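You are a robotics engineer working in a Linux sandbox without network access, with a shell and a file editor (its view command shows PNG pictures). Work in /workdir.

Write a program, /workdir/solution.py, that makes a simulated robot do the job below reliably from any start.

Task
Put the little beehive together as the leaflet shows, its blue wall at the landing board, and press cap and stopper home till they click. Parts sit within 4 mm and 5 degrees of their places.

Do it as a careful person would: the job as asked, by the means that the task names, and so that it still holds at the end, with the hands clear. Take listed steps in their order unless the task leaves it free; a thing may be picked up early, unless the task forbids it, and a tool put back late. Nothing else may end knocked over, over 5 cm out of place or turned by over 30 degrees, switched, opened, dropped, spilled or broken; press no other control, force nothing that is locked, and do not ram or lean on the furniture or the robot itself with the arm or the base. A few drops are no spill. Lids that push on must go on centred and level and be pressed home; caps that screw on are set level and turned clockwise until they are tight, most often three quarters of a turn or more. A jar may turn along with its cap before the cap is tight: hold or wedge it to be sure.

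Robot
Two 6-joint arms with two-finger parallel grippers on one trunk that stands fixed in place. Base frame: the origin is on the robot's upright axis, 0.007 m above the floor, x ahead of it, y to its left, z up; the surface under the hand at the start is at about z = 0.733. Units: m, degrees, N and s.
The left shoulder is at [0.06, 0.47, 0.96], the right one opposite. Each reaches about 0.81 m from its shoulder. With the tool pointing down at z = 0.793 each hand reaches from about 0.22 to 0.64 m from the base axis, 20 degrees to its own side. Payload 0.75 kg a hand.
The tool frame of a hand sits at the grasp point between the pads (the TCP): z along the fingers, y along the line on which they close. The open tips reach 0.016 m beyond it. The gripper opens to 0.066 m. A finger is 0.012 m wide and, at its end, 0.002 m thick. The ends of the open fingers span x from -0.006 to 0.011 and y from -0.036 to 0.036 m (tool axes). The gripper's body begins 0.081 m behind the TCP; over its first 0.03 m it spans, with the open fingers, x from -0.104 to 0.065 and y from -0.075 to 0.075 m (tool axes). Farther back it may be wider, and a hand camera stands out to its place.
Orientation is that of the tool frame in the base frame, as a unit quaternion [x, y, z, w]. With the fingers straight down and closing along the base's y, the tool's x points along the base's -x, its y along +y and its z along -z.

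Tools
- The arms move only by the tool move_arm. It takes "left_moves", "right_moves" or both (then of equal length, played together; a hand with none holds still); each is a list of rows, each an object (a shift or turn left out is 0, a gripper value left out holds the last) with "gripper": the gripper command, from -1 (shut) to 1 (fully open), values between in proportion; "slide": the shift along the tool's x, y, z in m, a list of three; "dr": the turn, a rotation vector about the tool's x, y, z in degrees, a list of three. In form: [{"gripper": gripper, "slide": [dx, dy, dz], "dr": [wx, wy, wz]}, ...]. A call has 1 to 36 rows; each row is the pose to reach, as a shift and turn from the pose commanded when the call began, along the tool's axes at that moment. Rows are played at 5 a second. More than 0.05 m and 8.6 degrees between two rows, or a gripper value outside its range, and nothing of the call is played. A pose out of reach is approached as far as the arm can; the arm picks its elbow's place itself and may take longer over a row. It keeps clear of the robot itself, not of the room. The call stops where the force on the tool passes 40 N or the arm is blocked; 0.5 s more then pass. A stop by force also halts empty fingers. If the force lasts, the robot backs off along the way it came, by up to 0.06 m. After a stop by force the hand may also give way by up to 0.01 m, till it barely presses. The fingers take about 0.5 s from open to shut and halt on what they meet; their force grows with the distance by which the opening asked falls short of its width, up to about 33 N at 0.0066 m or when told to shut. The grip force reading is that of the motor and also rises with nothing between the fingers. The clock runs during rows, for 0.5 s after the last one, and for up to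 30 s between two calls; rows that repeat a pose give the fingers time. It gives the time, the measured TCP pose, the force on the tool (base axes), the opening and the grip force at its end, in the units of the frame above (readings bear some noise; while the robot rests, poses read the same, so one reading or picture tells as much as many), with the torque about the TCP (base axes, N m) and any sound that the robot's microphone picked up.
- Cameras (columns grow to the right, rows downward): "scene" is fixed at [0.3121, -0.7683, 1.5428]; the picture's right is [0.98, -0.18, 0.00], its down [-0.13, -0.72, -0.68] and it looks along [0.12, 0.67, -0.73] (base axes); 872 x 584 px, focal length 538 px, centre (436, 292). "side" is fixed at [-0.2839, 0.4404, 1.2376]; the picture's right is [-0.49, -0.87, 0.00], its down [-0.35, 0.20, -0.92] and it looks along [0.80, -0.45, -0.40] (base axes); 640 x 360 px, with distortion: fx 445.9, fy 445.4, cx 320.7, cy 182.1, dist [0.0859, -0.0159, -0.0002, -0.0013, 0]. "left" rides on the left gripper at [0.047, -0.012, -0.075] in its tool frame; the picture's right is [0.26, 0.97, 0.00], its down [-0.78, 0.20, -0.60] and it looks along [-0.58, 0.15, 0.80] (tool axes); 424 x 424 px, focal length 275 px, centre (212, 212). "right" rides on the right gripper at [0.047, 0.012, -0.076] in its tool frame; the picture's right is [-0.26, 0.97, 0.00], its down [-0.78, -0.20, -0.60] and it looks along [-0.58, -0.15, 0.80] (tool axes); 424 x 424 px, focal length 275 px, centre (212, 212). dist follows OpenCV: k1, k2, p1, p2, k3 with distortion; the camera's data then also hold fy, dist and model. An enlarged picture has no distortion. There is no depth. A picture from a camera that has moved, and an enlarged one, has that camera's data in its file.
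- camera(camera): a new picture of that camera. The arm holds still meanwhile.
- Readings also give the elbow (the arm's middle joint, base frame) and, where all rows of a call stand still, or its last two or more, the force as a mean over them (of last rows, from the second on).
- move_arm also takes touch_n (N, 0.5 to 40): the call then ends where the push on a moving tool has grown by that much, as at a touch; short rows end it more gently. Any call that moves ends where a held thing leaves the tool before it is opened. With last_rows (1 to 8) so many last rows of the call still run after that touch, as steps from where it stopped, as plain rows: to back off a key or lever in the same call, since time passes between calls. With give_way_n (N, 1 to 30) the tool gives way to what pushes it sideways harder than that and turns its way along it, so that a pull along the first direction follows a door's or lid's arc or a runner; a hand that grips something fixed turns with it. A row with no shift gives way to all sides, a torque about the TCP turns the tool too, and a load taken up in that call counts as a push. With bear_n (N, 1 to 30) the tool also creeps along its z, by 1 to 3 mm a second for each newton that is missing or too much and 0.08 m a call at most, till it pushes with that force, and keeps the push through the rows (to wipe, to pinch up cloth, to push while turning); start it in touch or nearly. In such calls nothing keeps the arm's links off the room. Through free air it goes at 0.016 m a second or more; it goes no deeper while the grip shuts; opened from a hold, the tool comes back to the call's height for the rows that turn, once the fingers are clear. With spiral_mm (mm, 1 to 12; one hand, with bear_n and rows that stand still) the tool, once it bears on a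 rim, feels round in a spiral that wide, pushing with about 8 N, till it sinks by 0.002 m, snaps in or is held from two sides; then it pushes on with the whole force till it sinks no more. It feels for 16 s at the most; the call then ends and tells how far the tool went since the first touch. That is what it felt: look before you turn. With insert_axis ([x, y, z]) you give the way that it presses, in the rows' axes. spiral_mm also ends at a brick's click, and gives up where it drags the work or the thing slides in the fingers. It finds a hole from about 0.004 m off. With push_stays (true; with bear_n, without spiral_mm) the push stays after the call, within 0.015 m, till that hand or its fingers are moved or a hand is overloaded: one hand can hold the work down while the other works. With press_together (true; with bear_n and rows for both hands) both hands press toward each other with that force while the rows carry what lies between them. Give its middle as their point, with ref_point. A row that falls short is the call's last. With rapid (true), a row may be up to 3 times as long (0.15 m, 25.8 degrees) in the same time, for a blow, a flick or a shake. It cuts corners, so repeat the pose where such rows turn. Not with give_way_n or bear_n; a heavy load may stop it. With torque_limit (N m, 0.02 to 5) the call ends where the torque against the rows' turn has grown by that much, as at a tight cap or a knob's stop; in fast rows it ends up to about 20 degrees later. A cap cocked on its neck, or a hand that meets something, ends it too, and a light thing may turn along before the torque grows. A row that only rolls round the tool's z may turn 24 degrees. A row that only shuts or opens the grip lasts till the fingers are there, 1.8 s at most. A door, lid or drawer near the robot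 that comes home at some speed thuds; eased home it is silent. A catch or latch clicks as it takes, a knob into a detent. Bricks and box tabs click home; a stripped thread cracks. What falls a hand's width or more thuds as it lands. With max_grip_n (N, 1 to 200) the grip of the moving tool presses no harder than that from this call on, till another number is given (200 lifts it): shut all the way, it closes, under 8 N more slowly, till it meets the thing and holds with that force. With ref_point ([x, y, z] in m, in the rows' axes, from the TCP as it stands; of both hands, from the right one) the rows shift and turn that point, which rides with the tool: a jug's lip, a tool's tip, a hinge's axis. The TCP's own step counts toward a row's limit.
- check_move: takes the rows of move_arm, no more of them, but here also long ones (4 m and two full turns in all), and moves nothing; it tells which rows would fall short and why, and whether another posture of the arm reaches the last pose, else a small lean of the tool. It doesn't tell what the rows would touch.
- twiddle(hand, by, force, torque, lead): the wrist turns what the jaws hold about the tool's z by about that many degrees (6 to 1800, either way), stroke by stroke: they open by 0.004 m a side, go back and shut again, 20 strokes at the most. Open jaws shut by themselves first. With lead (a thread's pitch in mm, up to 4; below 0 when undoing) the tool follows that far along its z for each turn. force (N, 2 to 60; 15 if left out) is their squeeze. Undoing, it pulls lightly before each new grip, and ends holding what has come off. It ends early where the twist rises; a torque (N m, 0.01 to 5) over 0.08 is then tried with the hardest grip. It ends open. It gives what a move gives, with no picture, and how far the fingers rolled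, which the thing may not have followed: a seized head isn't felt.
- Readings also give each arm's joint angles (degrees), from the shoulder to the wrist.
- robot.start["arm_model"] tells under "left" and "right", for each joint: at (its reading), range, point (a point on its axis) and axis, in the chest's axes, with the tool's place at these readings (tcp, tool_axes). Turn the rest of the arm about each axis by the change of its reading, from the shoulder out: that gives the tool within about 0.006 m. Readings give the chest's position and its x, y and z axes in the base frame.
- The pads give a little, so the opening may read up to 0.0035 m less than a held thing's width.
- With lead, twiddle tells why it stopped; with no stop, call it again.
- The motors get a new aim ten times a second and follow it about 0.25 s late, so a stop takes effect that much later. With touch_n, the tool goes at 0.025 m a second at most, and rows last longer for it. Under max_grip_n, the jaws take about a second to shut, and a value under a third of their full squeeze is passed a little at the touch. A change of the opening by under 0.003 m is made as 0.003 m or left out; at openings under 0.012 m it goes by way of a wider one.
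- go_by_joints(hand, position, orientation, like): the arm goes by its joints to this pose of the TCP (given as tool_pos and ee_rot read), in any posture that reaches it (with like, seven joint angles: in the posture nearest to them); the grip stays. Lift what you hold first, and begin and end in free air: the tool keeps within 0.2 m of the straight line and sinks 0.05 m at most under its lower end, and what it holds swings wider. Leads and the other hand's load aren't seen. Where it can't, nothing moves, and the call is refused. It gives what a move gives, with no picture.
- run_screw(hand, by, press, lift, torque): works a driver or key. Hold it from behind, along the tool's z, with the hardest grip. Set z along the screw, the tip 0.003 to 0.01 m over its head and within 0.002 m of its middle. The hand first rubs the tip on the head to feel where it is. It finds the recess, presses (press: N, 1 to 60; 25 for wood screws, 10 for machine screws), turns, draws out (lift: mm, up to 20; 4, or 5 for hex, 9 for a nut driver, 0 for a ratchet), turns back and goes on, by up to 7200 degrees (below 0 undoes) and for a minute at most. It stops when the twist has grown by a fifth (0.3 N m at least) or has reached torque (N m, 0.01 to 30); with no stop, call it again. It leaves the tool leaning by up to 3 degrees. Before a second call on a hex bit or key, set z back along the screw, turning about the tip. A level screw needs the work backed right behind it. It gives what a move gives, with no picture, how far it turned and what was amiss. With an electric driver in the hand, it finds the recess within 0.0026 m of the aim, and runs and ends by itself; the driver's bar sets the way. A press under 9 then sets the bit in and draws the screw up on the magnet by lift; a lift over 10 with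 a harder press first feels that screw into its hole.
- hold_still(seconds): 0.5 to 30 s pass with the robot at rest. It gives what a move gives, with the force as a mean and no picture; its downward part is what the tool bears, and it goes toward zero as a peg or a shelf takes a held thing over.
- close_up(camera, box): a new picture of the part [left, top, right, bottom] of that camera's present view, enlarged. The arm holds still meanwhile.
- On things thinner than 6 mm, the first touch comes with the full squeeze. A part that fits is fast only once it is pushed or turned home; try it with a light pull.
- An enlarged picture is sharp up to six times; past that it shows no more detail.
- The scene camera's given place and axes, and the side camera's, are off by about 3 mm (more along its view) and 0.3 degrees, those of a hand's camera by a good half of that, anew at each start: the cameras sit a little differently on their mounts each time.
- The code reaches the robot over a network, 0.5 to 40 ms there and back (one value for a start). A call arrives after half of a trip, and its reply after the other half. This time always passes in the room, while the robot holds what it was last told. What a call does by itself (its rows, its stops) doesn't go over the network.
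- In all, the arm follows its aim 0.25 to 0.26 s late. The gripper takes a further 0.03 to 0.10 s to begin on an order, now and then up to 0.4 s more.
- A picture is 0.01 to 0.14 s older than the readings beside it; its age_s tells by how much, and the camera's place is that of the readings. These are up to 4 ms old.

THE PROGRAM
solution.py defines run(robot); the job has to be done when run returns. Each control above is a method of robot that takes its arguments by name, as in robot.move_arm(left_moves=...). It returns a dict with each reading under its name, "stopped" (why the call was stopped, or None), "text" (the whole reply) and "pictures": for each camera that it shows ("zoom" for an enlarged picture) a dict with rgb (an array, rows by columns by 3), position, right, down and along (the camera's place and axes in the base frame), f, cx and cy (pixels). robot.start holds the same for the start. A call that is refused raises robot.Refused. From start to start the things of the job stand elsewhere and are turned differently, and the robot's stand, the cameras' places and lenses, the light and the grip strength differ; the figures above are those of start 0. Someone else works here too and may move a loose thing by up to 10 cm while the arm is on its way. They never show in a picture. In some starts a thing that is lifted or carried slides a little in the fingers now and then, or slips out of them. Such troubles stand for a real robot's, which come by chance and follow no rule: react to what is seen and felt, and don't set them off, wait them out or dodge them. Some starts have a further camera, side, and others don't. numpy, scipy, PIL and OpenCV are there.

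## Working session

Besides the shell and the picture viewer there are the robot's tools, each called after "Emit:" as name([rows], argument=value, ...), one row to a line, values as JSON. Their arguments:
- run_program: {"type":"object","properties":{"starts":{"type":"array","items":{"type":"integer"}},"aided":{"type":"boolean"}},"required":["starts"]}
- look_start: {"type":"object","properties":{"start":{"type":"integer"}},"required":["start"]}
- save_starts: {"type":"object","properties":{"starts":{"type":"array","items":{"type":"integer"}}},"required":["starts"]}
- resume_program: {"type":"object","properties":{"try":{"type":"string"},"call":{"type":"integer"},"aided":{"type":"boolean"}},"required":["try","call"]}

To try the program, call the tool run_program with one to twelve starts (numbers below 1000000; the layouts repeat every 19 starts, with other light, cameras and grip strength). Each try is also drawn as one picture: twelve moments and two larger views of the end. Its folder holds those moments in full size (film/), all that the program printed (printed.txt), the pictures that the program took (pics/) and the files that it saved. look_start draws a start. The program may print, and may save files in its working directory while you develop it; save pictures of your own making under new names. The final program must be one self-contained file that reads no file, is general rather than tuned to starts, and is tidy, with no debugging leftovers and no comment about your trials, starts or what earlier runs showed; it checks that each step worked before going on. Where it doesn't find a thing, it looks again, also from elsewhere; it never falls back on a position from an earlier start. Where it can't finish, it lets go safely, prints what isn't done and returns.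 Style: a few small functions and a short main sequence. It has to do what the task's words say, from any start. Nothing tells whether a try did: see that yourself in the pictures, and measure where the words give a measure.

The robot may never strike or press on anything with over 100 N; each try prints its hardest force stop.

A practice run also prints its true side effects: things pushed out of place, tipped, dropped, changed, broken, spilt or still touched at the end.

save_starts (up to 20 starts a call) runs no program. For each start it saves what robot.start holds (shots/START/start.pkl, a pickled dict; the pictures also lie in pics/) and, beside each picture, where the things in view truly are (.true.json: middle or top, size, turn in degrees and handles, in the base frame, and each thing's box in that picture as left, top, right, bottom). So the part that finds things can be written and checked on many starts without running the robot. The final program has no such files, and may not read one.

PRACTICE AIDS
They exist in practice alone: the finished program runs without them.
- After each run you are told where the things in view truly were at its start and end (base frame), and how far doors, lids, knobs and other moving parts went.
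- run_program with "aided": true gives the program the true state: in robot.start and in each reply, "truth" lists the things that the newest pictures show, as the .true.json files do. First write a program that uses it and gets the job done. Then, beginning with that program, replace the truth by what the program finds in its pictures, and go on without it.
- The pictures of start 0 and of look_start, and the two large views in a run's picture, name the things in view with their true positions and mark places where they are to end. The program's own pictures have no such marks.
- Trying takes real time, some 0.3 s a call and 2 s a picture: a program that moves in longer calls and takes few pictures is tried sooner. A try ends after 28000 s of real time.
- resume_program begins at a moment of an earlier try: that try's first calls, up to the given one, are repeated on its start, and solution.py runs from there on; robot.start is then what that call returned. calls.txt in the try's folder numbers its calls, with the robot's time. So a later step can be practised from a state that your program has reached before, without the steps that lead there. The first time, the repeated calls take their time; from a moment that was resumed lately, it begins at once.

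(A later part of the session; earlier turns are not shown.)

View /workdir/v/sc0.jpg

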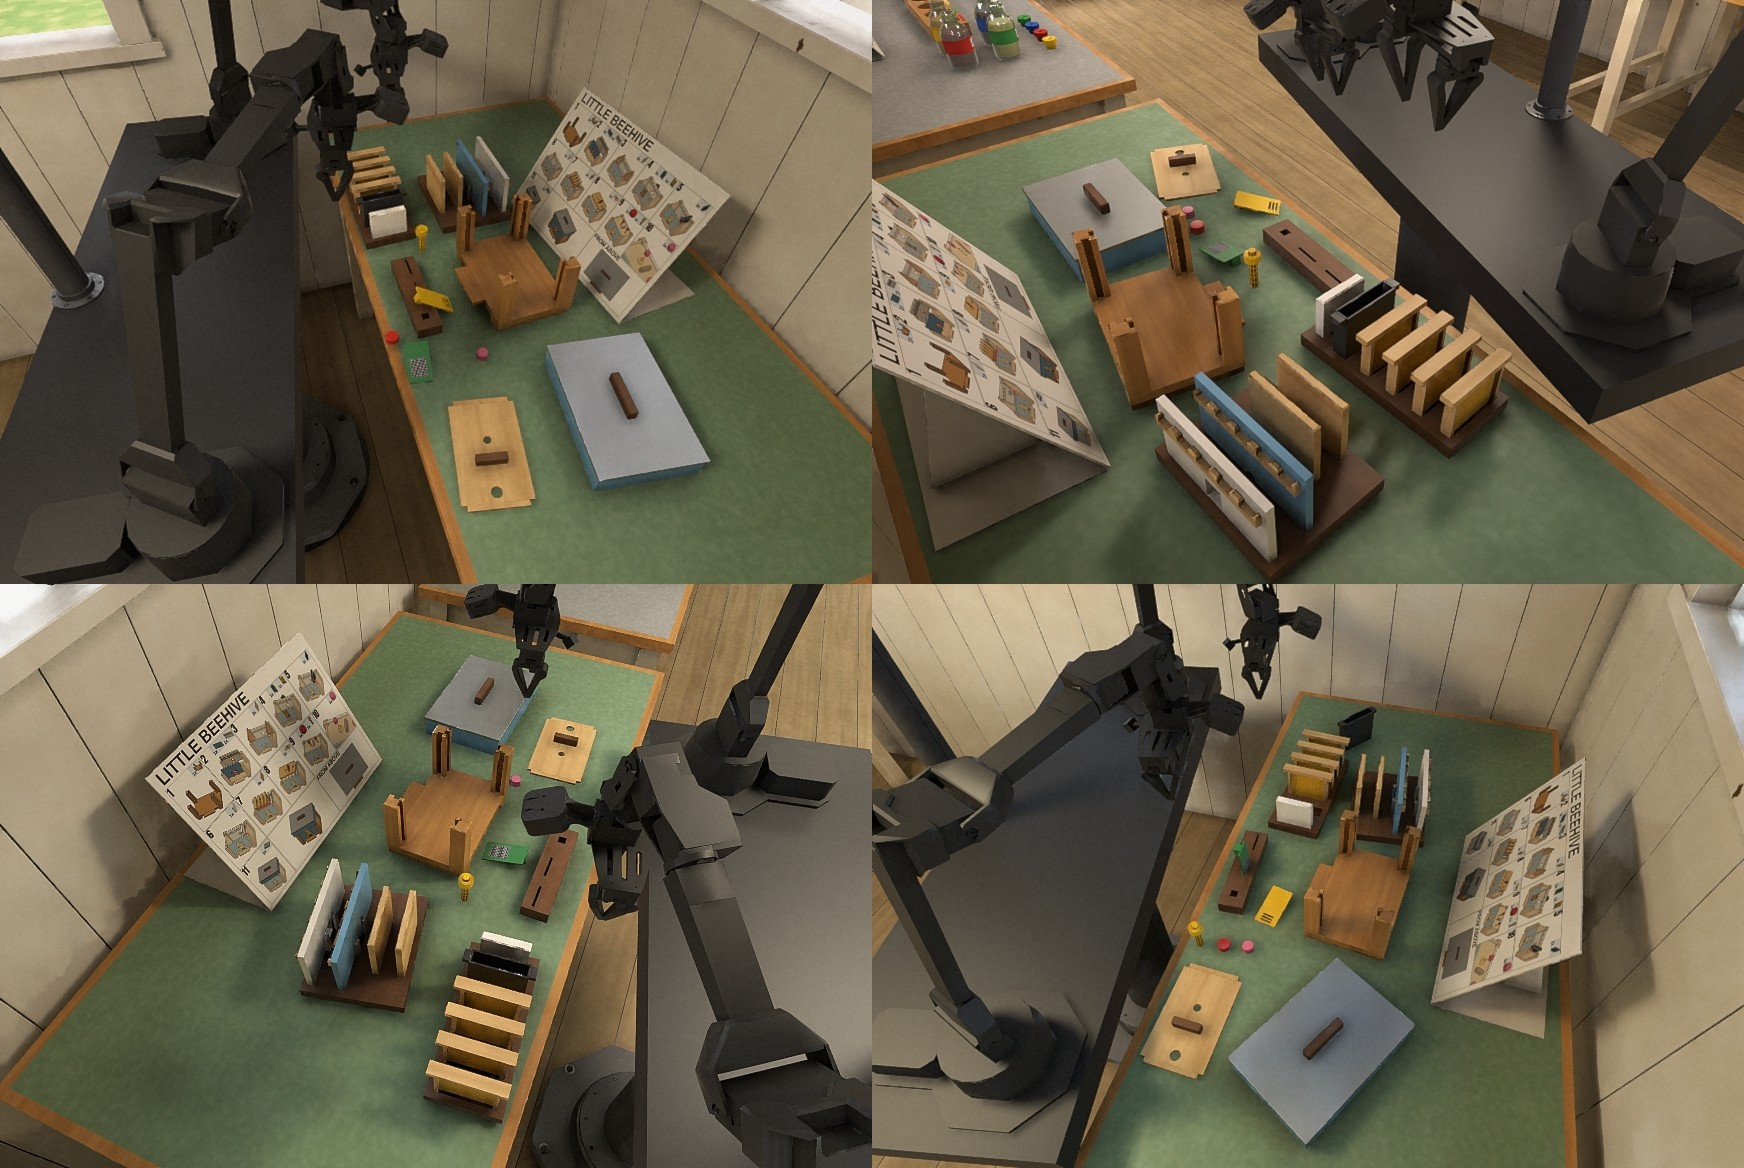

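View /workdir/v/sc1.jpg

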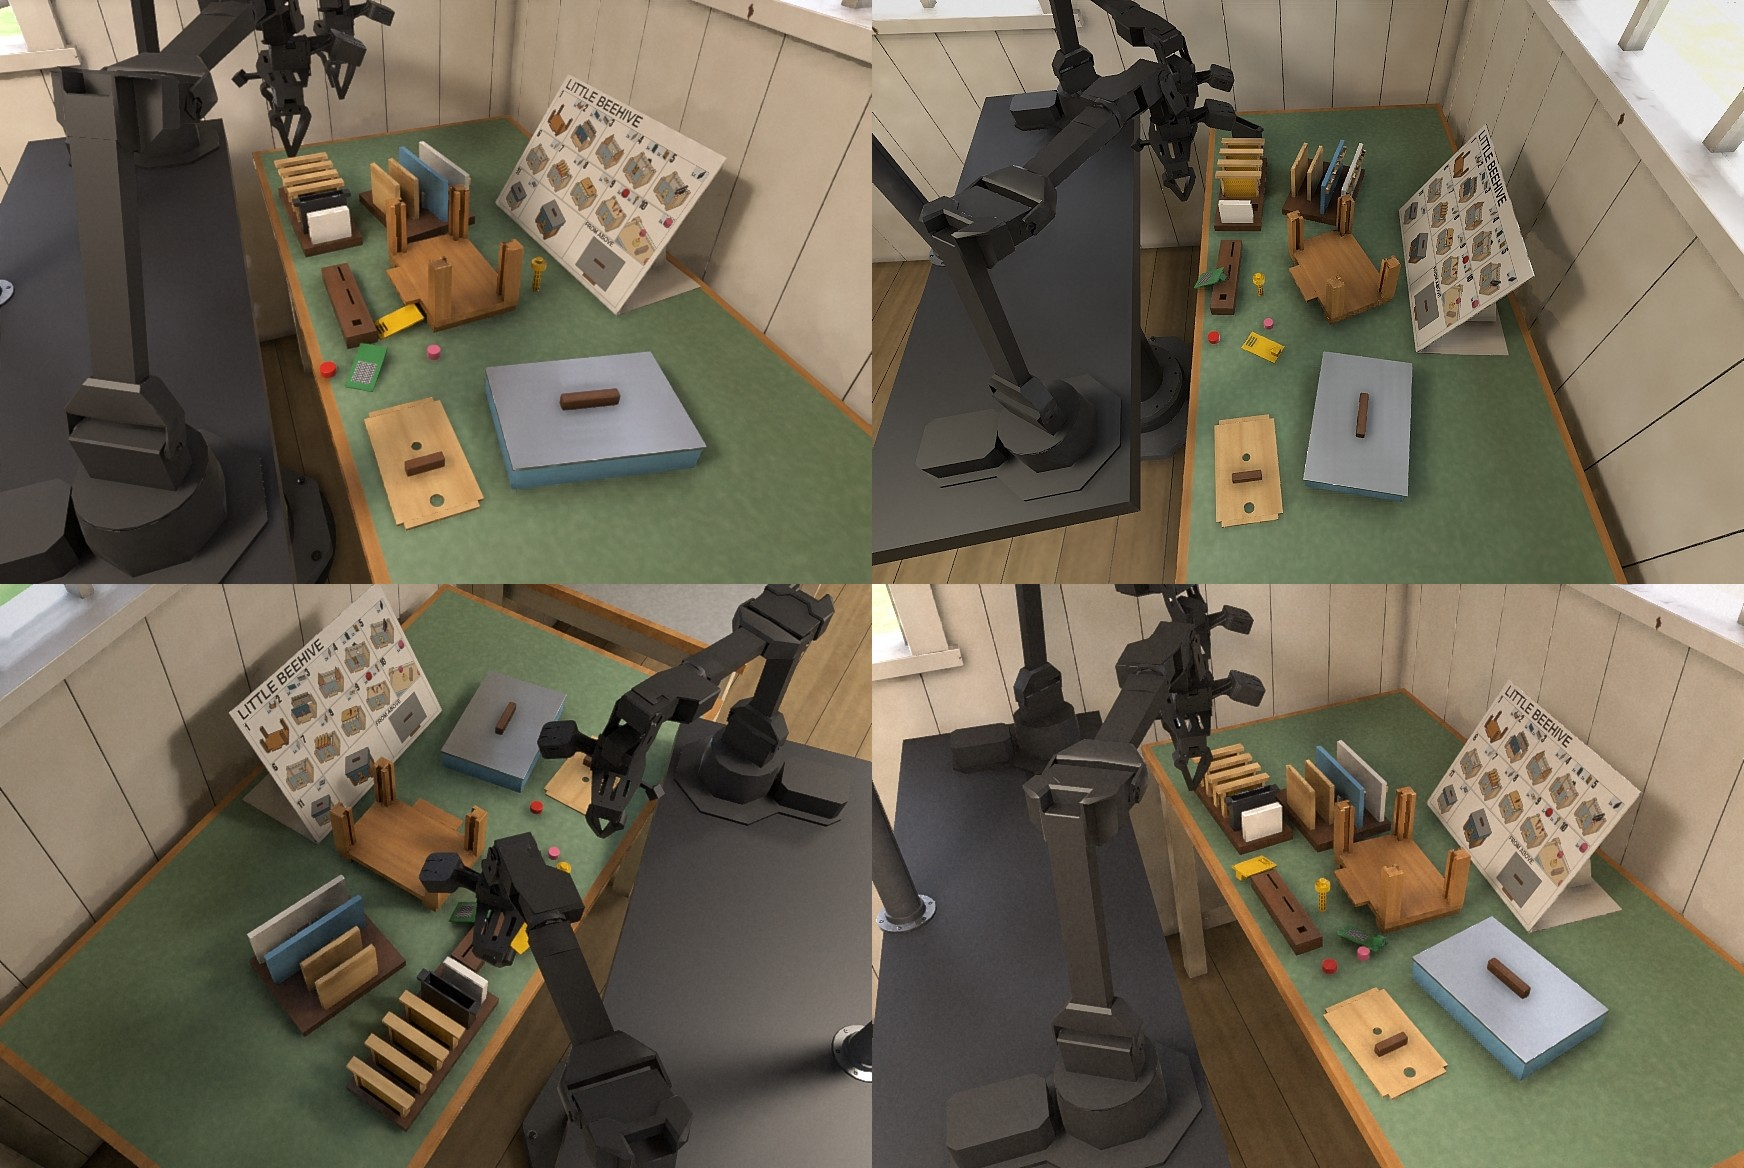

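View /workdir/v/sc2.jpg

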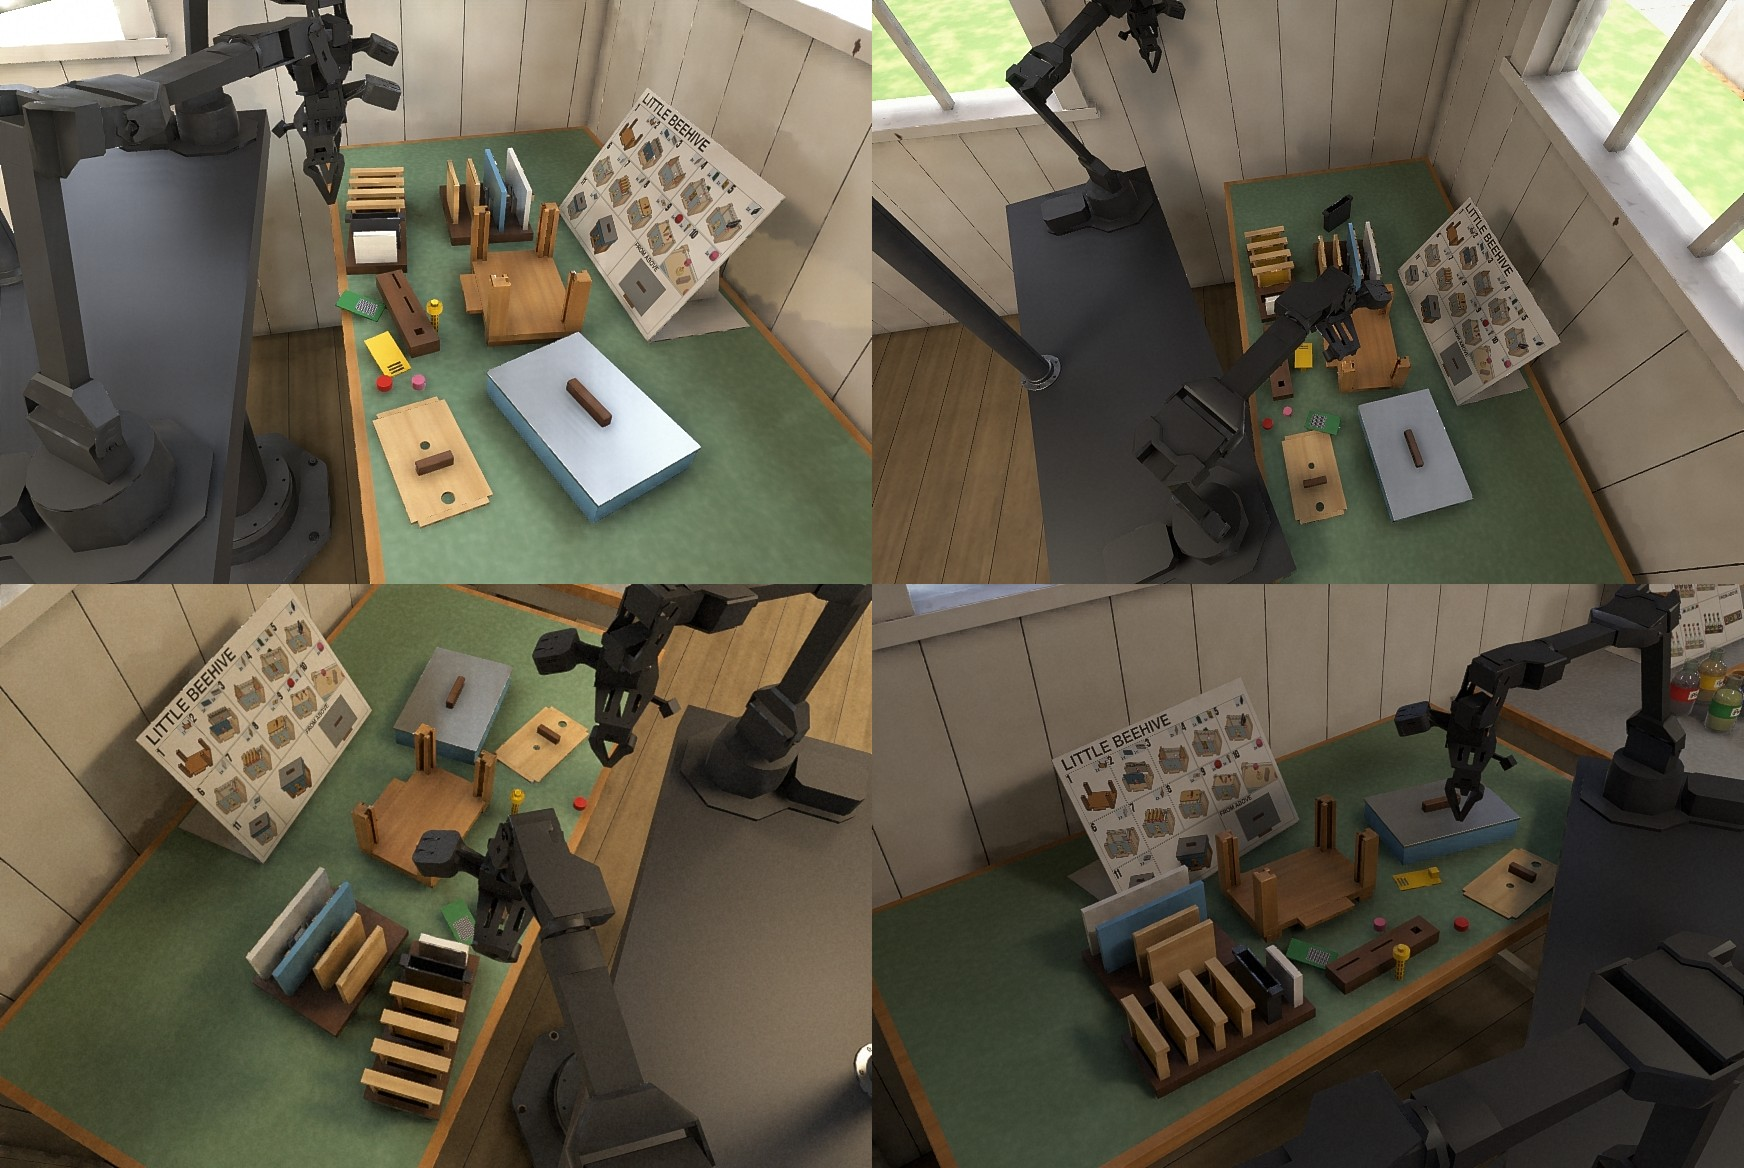

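View /workdir/v/sc3.jpg

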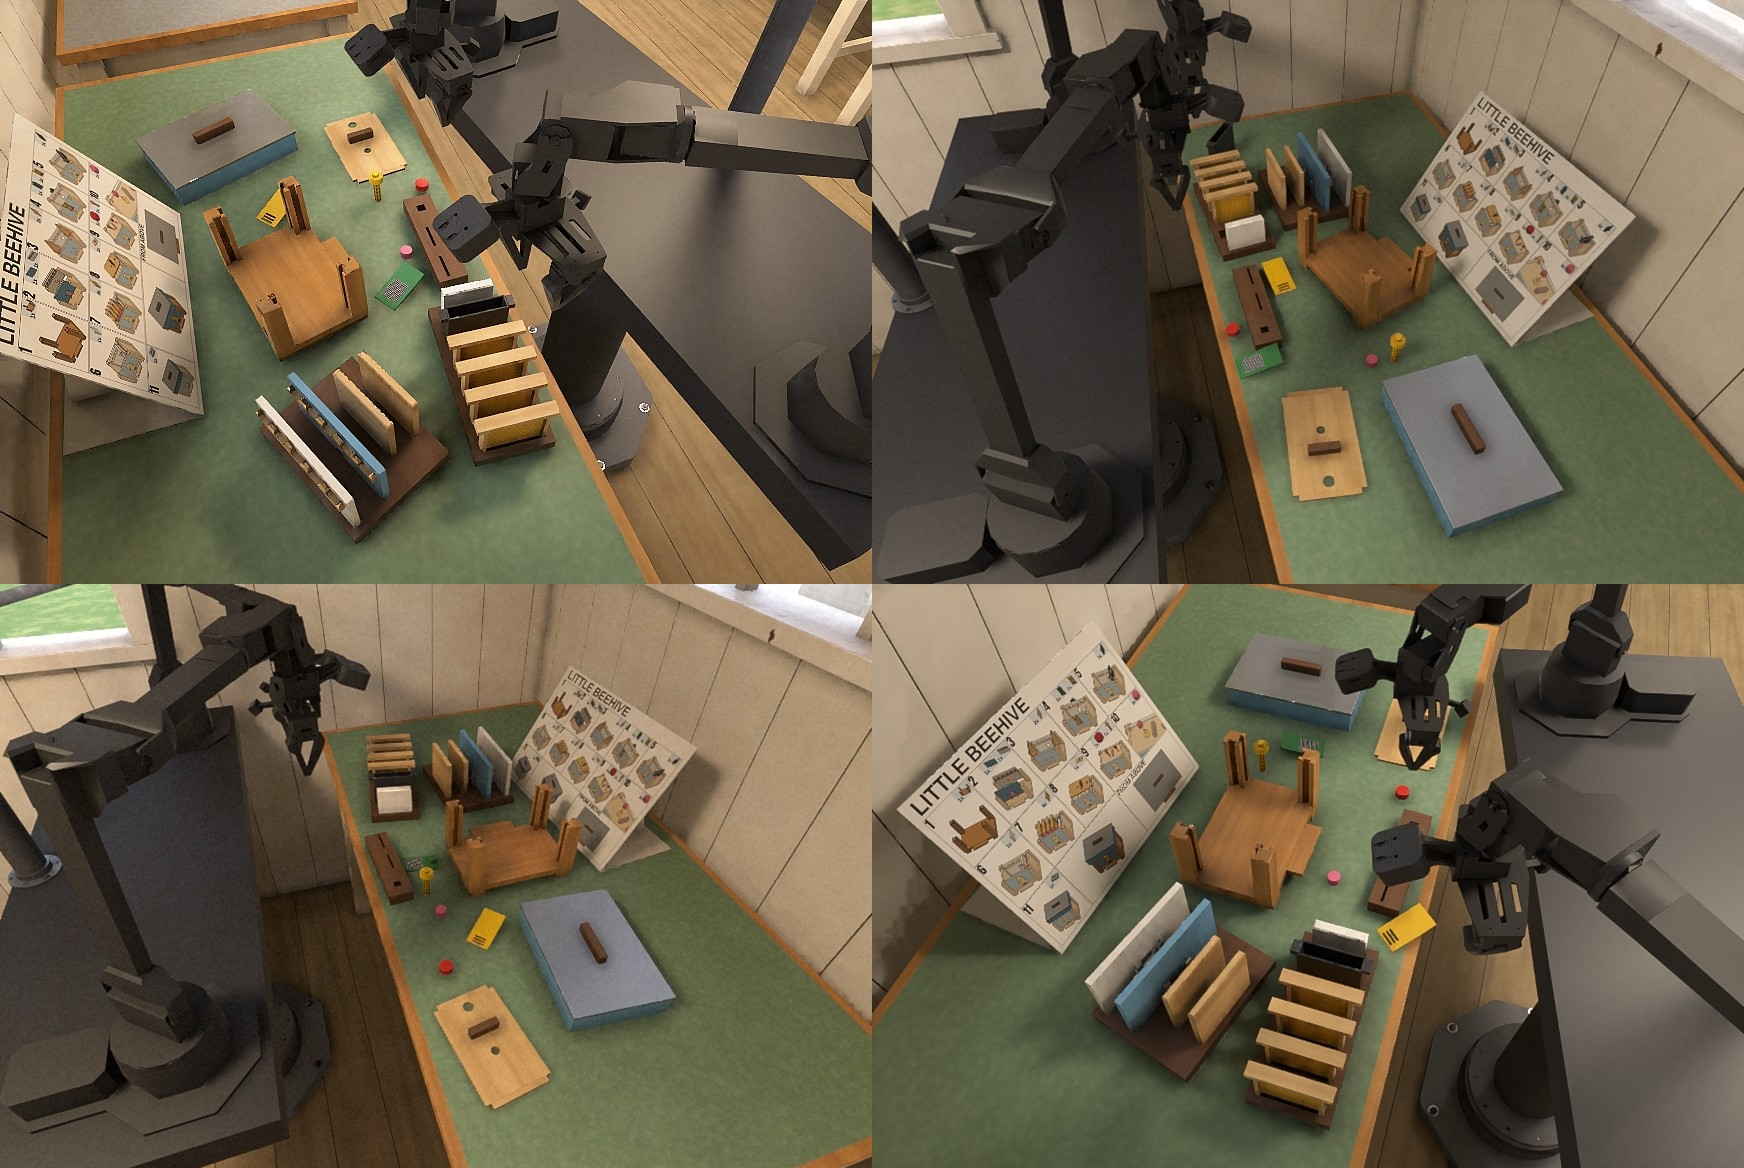

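View /workdir/v/sc4.jpg

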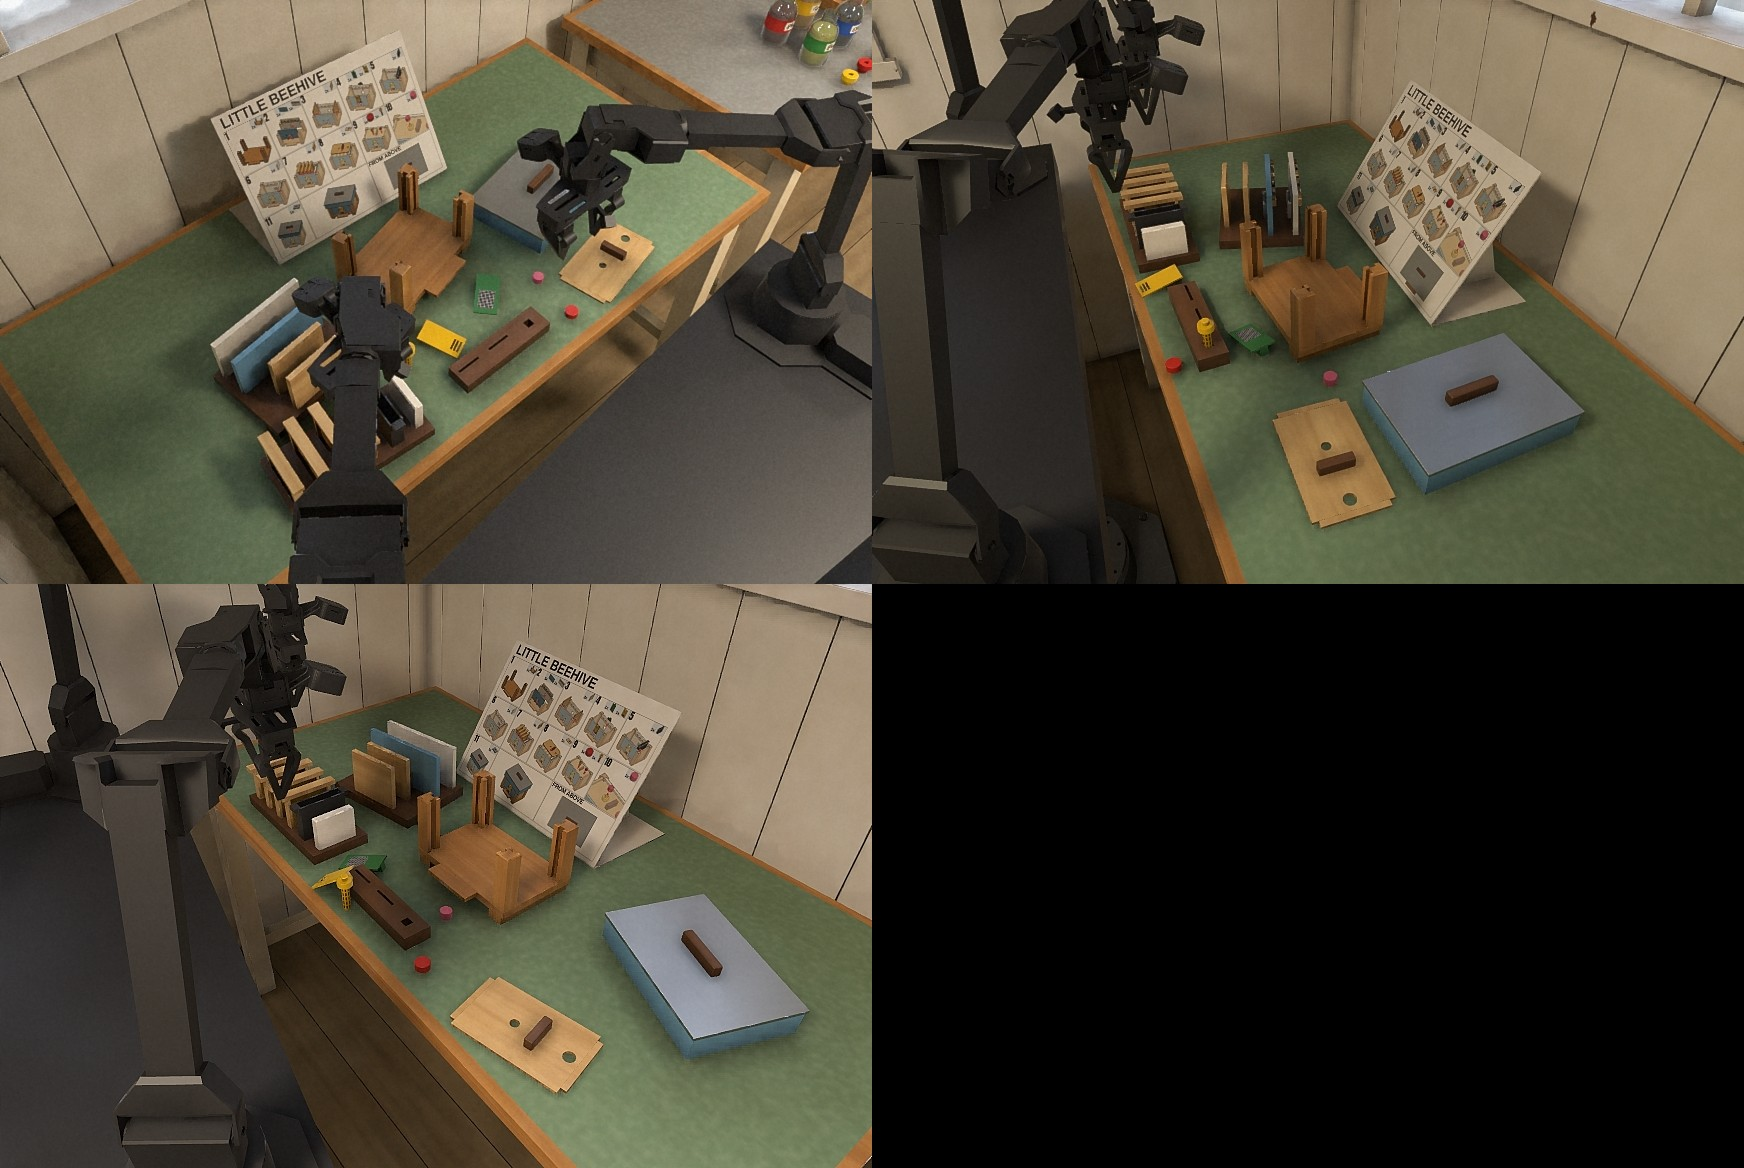

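```bash
cd /workdir; cat > tr.py <<'E'
import json,glob,sys
def things(n):
    out={}
    for f in sorted(glob.glob(f'shots/{n}/pics/*.true.json')):
        for t in json.load(open(f))['things']:
            out[(t['name'],tuple(t.get('centre',t.get('top'))))]=t
    return list(out.values())
if __name__=='__main__':
    import collections
    D=collections.defaultdict(list)
    for n in range(19):
        for t in things(n): D[t['name']].append((n,t))
    for k,v in D.items():
        print(k,v[0][1]['size'], [x for x in v[0][1] if x not in('name','centre','size','yaw','tilt','foot_top_z','box')])
        if k in('comb frame','end wall','white back wall'): continue
        print('  '+' | '.join(f"{n}:{t['centre'][0]:.2f},{t['centre'][1]:.2f},{t['centre'][2]:.3f} {t['yaw']:.0f}"+(f" t{t['tilt']}" if t['tilt'] else '') for n,t in v))
E
python3 tr.py
cat > solution.py <<'E'
import numpy as np
def run(robot):
    for b in [(160,30,460,270),(210,80,310,170),(270,55,370,145),(340,35,440,125),(235,135,335,225),(300,110,400,200),(355,80,455,170),(260,170,380,265)]:
        r=robot.close_up(camera='scene',box=list(b))
        print(r['text'], {k:(v.shape if k=='rgb' else v) for k,v in r['pictures']['zoom'].items()})
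    print(r.keys())
E
```

```text
hive floor [0.23, 0.181, 0.135] []
  0:0.59,-0.03,0.800 -81 | 1:0.60,0.24,0.816 -86 | 2:0.55,-0.33,0.807 78 | 3:0.56,-0.09,0.811 -106 | 4:0.51,-0.07,0.800 -86 | 5:0.61,-0.16,0.806 -77 | 6:0.58,-0.17,0.809 -14 | 7:0.61,-0.08,0.805 -87 | 8:0.63,-0.10,0.804 -95 | 9:0.52,-0.21,0.805 -109 | 10:0.58,-0.21,0.812 81 | 11:0.59,-0.09,0.807 -127 | 12:0.58,-0.12,0.804 -85 | 13:0.60,-0.05,0.805 110 | 14:0.69,-0.15,0.810 179 | 15:0.60,-0.16,0.815 -105 | 16:0.65,-0.14,0.805 -78 | 17:0.57,-0.06,0.817 96 | 18:0.62,-0.07,0.814 -80
blue front wall [0.185, 0.026, 0.105] []
  0:0.58,0.27,0.791 -83 | 1:0.57,0.51,0.807 -70 | 2:0.63,-0.02,0.798 -88 | 3:0.66,0.18,0.802 -95 | 4:0.56,0.21,0.791 -78 | 5:0.67,0.11,0.797 -118 | 6:0.65,0.10,0.800 -121 | 7:0.60,0.18,0.796 -82 | 8:0.66,0.18,0.795 -93 | 9:0.62,0.02,0.796 -109 | 10:0.63,0.10,0.803 -100 | 11:0.77,0.12,0.798 -123 | 12:0.63,0.18,0.795 -74 | 13:0.56,0.24,0.796 -84 | 14:0.73,0.14,0.801 -89 | 15:0.69,0.10,0.806 -120 | 16:0.64,0.17,0.796 -86 | 17:0.58,0.24,0.808 -106 | 18:0.62,0.27,0.805 -70
white back wall [0.185, 0.026, 0.105] []
end wall [0.109, 0.01, 0.105] []
yellow entrance slide [0.044, 0.018, 0.08] []
  0:0.43,-0.07,0.752 -85 t53 | 1:0.38,-0.02,0.752 63 t77 | 2:0.34,-0.40,0.742 160 t77 | 3:0.41,-0.11,0.746 157 t77 | 4:0.40,-0.14,0.735 97 t77 | 5:0.42,-0.31,0.747 -129 t90 | 6:0.33,-0.06,0.745 154 t77 | 7:0.38,0.05,0.740 -63 t77 | 8:0.39,-0.21,0.740 -158 t77 | 9:0.38,-0.17,0.740 -24 t77 | 10:0.35,-0.24,0.763 92 t53 | 11:0.41,-0.21,0.748 126 t90 | 12:0.55,-0.31,0.739 -59 t77 | 13:0.43,-0.01,0.741 -170 t77 | 14:0.57,-0.33,0.745 131 t77 | 15:0.36,-0.02,0.750 -57 t77 | 16:0.48,-0.06,0.741 112 t77 | 17:0.32,0.10,0.753 98 t77 | 18:0.37,0.03,0.766 30 t53
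green vent slide [0.044, 0.018, 0.08] []
  0:0.38,-0.20,0.736 178 t77 | 1:0.48,0.09,0.752 -163 t77 | 2:0.41,-0.27,0.742 -98 t77 | 3:0.33,-0.03,0.789 -98 t3 | 4:0.33,-0.23,0.735 148 t77 | 5:0.33,-0.13,0.757 62 t53 | 6:0.43,-0.07,0.760 -95 t53 | 7:0.51,-0.20,0.753 -143 t90 | 8:0.35,-0.08,0.740 -117 t77 | 9:0.35,-0.35,0.740 48 t77 | 10:0.43,-0.04,0.748 50 t77 | 11:0.53,0.05,0.743 96 t77 | 12:0.44,-0.04,0.739 -67 t77 | 13:0.36,-0.21,0.741 95 t77 | 14:0.51,-0.11,0.751 -100 t90 | 15:0.54,-0.40,0.750 89 t77 | 16:0.49,-0.19,0.741 39 t77 | 17:0.44,-0.11,0.753 15 t77 | 18:0.44,0.06,0.750 43 t77
comb frame [0.019, 0.113, 0.085] []
black feeder [0.024, 0.113, 0.085] []
  0:0.37,0.20,0.781 -81 | 1:0.36,0.36,0.797 -70 | 2:0.39,0.01,0.788 -95 | 3:0.56,0.42,0.786 -48 | 4:0.34,0.17,0.781 -86 | 5:0.47,0.35,0.781 -136 | 6:0.41,0.12,0.790 -105 | 7:0.42,0.17,0.786 -82 | 8:0.40,0.08,0.785 -96 | 9:0.67,0.21,0.780 108 | 10:0.43,0.09,0.793 -84 | 11:0.57,0.18,0.788 -126 | 12:0.38,0.10,0.785 -103 | 13:0.37,0.41,0.780 147 | 14:0.52,0.12,0.791 -102 | 15:0.47,0.08,0.796 -104 | 16:0.43,0.13,0.786 -99 | 17:0.35,0.21,0.798 -90 | 18:0.41,0.18,0.795 -80
sugar slab [0.015, 0.078, 0.076] []
  0:0.37,0.15,0.777 -81 | 1:0.38,0.32,0.793 -70 | 2:0.39,-0.04,0.783 -95 | 3:0.43,0.11,0.787 -104 | 4:0.34,0.13,0.776 -86 | 5:0.41,0.05,0.782 -102 | 6:0.40,0.07,0.785 -105 | 7:0.42,0.13,0.781 -82 | 8:0.40,0.04,0.781 -96 | 9:0.38,-0.02,0.781 -101 | 10:0.44,0.04,0.789 -84 | 11:0.54,0.14,0.784 -126 | 12:0.37,0.06,0.780 -103 | 13:0.38,0.08,0.781 -82 | 14:0.51,0.07,0.786 -102 | 15:0.46,0.04,0.791 -104 | 16:0.42,0.09,0.781 -99 | 17:0.35,0.17,0.794 -90 | 18:0.42,0.14,0.791 -80
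crown board [0.19, 0.114, 0.023] []
  0:0.47,-0.39,0.744 -94 | 1:0.47,-0.20,0.760 -97 | 2:0.34,-0.58,0.751 -98 | 3:0.29,-0.35,0.755 -103 | 4:0.36,-0.41,0.744 -90 | 5:0.36,-0.56,0.750 -94 | 6:0.32,-0.47,0.753 -105 | 7:0.46,-0.41,0.749 -80 | 8:0.43,-0.41,0.748 -79 | 9:0.28,-0.44,0.749 -102 | 10:0.42,-0.48,0.756 -111 | 11:0.24,-0.26,0.751 -115 | 12:0.34,-0.40,0.748 -93 | 13:0.43,-0.39,0.749 -96 | 14:0.49,-0.55,0.754 98 | 15:0.34,-0.46,0.759 -103 | 16:0.39,-0.42,0.749 -82 | 17:0.47,-0.37,0.761 -92 | 18:0.49,-0.39,0.758 -68
queen cage [0.026, 0.026, 0.07] []
  0:0.44,0.10,0.768 11 | 1:0.46,0.18,0.784 165 | 2:0.47,-0.15,0.774 105 | 3:0.28,-0.21,0.778 87 | 4:0.66,-0.13,0.767 139 | 5:0.44,-0.17,0.773 110 | 6:0.30,-0.19,0.776 -14 | 7:0.47,-0.10,0.772 -143 | 8:0.47,-0.16,0.772 -70 | 9:0.25,-0.17,0.772 6 | 10:0.42,-0.29,0.780 41 | 11:0.38,0.04,0.775 149 | 12:0.38,-0.25,0.771 40 | 13:0.59,-0.26,0.772 -78 | 14:0.50,-0.20,0.777 1 | 15:0.61,-0.34,0.782 -74 | 16:0.48,0.02,0.772 -8 | 17:0.36,-0.12,0.791 -87 | 18:0.37,-0.03,0.782 -132
hive roof [0.252, 0.176, 0.068] []
  0:0.69,-0.36,0.767 -91 | 1:0.65,-0.07,0.783 -77 | 2:0.53,-0.67,0.773 -103 | 3:0.52,-0.39,0.777 -131 | 4:0.59,-0.43,0.766 169 | 5:0.58,-0.52,0.772 -110 | 6:0.51,-0.50,0.775 -94 | 7:0.67,-0.40,0.771 -75 | 8:0.65,-0.39,0.771 -70 | 9:0.50,-0.49,0.771 -100 | 10:0.62,-0.50,0.779 -89 | 11:0.41,-0.39,0.774 -139 | 12:0.60,-0.51,0.770 12 | 13:0.64,-0.44,0.771 95 | 14:0.72,-0.46,0.776 -96 | 15:0.56,-0.56,0.781 -14 | 16:0.60,-0.45,0.771 -82 | 17:0.68,-0.37,0.784 -177 | 18:0.77,-0.42,0.781 -103
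```

Emit:
run_program(starts=[16], aided=true)

```text
start 16: the program ran to its end; ended at 0 s after 8 calls; force stops 0; side effects: none; picture: runs/002_start16/film.png
truly, at the start (base frame, m): hive floor middle [0.646, -0.142, 0.805], turned -78.0 degrees; blue front wall middle [0.641, 0.169, 0.796], turned -86.0 degrees; white back wall middle [0.691, 0.173, 0.796], turned -86.0 degrees; end wall middle [0.596, 0.166, 0.796], turned -86.0 degrees; end wall middle [0.554, 0.163, 0.796], turned -86.0 degrees; yellow entrance slide middle [0.482, -0.059, 0.741], turned 112.0 degrees; green vent slide middle [0.495, -0.192, 0.741], turned 39.0 degrees; comb frame middle [0.455, 0.308, 0.786], turned -99.0 degrees; comb frame middle [0.448, 0.265, 0.786], turned -99.0 degrees; comb frame middle [0.441, 0.221, 0.786], turned -99.0 degrees; comb frame middle [0.433, 0.178, 0.786], turned -99.0 degrees; black feeder middle [0.426, 0.132, 0.786], turned -99.0 degrees; sugar slab middle [0.418, 0.086, 0.781], turned -99.0 degrees; crown board middle [0.39, -0.422, 0.749], turned -82.0 degrees; queen cage middle [0.484, 0.02, 0.772], turned -8.0 degrees; hive roof middle [0.596, -0.453, 0.771], turned -82.0 degrees
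truly, at the end (base frame, m): hive floor middle [0.646, -0.142, 0.805], turned -78.0 degrees; blue front wall middle [0.641, 0.169, 0.796], turned -86.0 degrees; white back wall middle [0.691, 0.173, 0.796], turned -86.0 degrees; end wall middle [0.596, 0.166, 0.796], turned -86.0 degrees; end wall middle [0.554, 0.163, 0.796], turned -86.0 degrees; yellow entrance slide middle [0.482, -0.059, 0.741], turned 112.0 degrees; green vent slide middle [0.495, -0.192, 0.741], turned 39.0 degrees; comb frame middle [0.455, 0.308, 0.786], turned -99.0 degrees; comb frame middle [0.448, 0.265, 0.786], turned -99.0 degrees; comb frame middle [0.441, 0.221, 0.786], turned -99.0 degrees; comb frame middle [0.433, 0.178, 0.786], turned -99.0 degrees; black feeder middle [0.426, 0.132, 0.786], turned -99.0 degrees; sugar slab middle [0.418, 0.086, 0.781], turned -99.0 degrees; crown board middle [0.39, -0.422, 0.749], turned -82.0 degrees; queen cage middle [0.484, 0.02, 0.772], turned -8.0 degrees; hive roof middle [0.596, -0.453, 0.771], turned -82.0 degrees
': array([-0.0842,  0.5124,  1.9295]), 'right': array([-0.7026, -0.7116,  0.    ]), 'down': array([-0.5631,  0.5559, -0.6115]), 'along': array([ 0.4352, -0.4296, -0.7912]), 'f': 1952.2, 'cx': 742.6, 'cy': 637.5, 'age_s': 0.113, 'rgb': (584, 872, 3)}
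6.49 times; it has an f, cx and cy of its own {'position': array([-0.0842,  0.5124,  1.9295]), 'right': array([-0.7026, -0.7116,  0.    ]), 'down': array([-0.5631,  0.5559, -0.6115]), 'along': array([ 0.4352, -0.4296, -0.7912]), 'f': 5205.8, 'cx': 1578.0, 'cy': 1375.6, 'age_s': 0.057, 'rgb': (584, 872, 3)}
6.49 times; it has an f, cx and cy of its own {'position': array([-0.0842,  0.5124,  1.9295]), 'right': array([-0.7026, -0.7116,  0.    ]), 'down': array([-0.5631,  0.5559, -0.6115]), 'along': array([ 0.4352, -0.4296, -0.7912]), 'f': 5205.8, 'cx': 1188.7, 'cy': 1537.9, 'age_s': 0.077, 'rgb': (584, 872, 3)}
6.49 times; it has an f, cx and cy of its own {'position': array([-0.0842,  0.5124,  1.9295]), 'right': array([-0.7026, -0.7116,  0.    ]), 'down': array([-0.5631,  0.5559, -0.6115]), 'along': array([ 0.4352, -0.4296, -0.7912]), 'f': 5205.8, 'cx': 734.5, 'cy': 1667.6, 'age_s': 0.097, 'rgb': (584, 872, 3)}
6.49 times; it has an f, cx and cy of its own {'position': array([-0.0842,  0.5124,  1.9295]), 'right': array([-0.7026, -0.7116,  0.    ]), 'down': array([-0.5631,  0.5559, -0.6115]), 'along': array([ 0.4352, -0.4296, -0.7912]), 'f': 5205.8, 'cx': 1415.8, 'cy': 1018.8, 'age_s': 0.107, 'rgb': (584, 872, 3)}
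6.49 times; it has an f, cx and cy of its own {'position': array([-0.0842,  0.5124,  1.9295]), 'right': array([-0.7026, -0.7116,  0.    ]), 'down': array([-0.5631,  0.5559, -0.6115]), 'along': array([ 0.4352, -0.4296, -0.7912]), 'f': 5205.8, 'cx': 994.0, 'cy': 1181.0, 'age_s': 0.06, 'rgb': (584, 872, 3)}
6.49 times; it has an f, cx and cy of its own {'position': array([-0.0842,  0.5124,  1.9295]), 'right': array([-0.7026, -0.7116,  0.    ]), 'down': array([-0.5631,  0.5559, -0.6115]), 'along': array([ 0.4352, -0.4296, -0.7912]), 'f': 5205.8, 'cx': 637.2, 'cy': 1375.6, 'age_s': 0.07, 'rgb': (584, 872, 3)}
6.15 times; it has an f, cx and cy of its own {'position': array([-0.0842,  0.5124,  1.9295]), 'right': array([-0.7026, -0.7116,  0.    ]), 'down': array([-0.5631,  0.5559, -0.6115]), 'along': array([ 0.4352, -0.4296, -0.7912]), 'f': 4931.8, 'cx': 1149.1, 'cy': 750.0, 'age_s': 0.09, 'rgb': (584, 872, 3)}
dict_keys(['stopped', 'text', '6.15 times; it has an f, cx and cy of its own', 'truth', 'pictures'])
```

```bash
cd /workdir; ls runs/002_start16 runs/002_start16/*/; cat runs/002_start16/calls.txt; cat > mont.py <<'E'
import sys
from PIL import Image
def mont(files,out,cols=2,scale=1.0):
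    ims=[Image.open(f).convert('RGB') if isinstance(f,str) else Image.fromarray(f) for f in files]
    ims=[i.resize((int(i.width*scale),int(i.height*scale)),Image.LANCZOS) for i in ims]
    w=max(i.width for i in ims);h=max(i.height for i in ims)
    rows=(len(ims)+cols-1)//cols
    M=Image.new('RGB',(w*min(cols,len(ims)),h*rows))
    for k,i in enumerate(ims): M.paste(i,((k%cols)*w,(k//cols)*h))
    M.save(out,quality=92)
if __name__=='__main__':
    mont(sys.argv[4:],sys.argv[1],int(sys.argv[2]),float(sys.argv[3]))
E
P=runs/002_start16/pics; python3 mont.py v/a.jpg 2 1 $(ls $P/*zoom.png | sed -n 2,5p); python3 mont.py v/b.jpg 2 1 $(ls $P/*zoom.png | sed -n '1p;6,8p')
```

```text
runs/002_start16:
calls.txt
film
film.png
pics
printed.txt
solution.py

runs/002_start16/film/:
00_0s.png
01_0s.png
02_0s.png
03_0s.png
04_0s.png
05_0s.png
06_0s.png
07_0s.png
08_0s.png
09_0s.png
10_0s.png
11_0s.png

runs/002_start16/pics/:
000_left.json
000_left.png
000_right.json
000_right.png
000_scene.json
000_scene.png
000_side.json
000_side.png
001_zoom.json
001_zoom.png
002_zoom.json
002_zoom.png
003_zoom.json
003_zoom.png
004_zoom.json
004_zoom.png
005_zoom.json
005_zoom.png
006_zoom.json
006_zoom.png
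007_zoom.json
007_zoom.png
008_zoom.json
008_zoom.png
1 0.0 s close_up
2 0.1 s close_up
3 0.1 s close_up
4 0.1 s close_up
5 0.1 s close_up
6 0.1 s close_up
7 0.1 s close_up
8 0.1 s close_up
```

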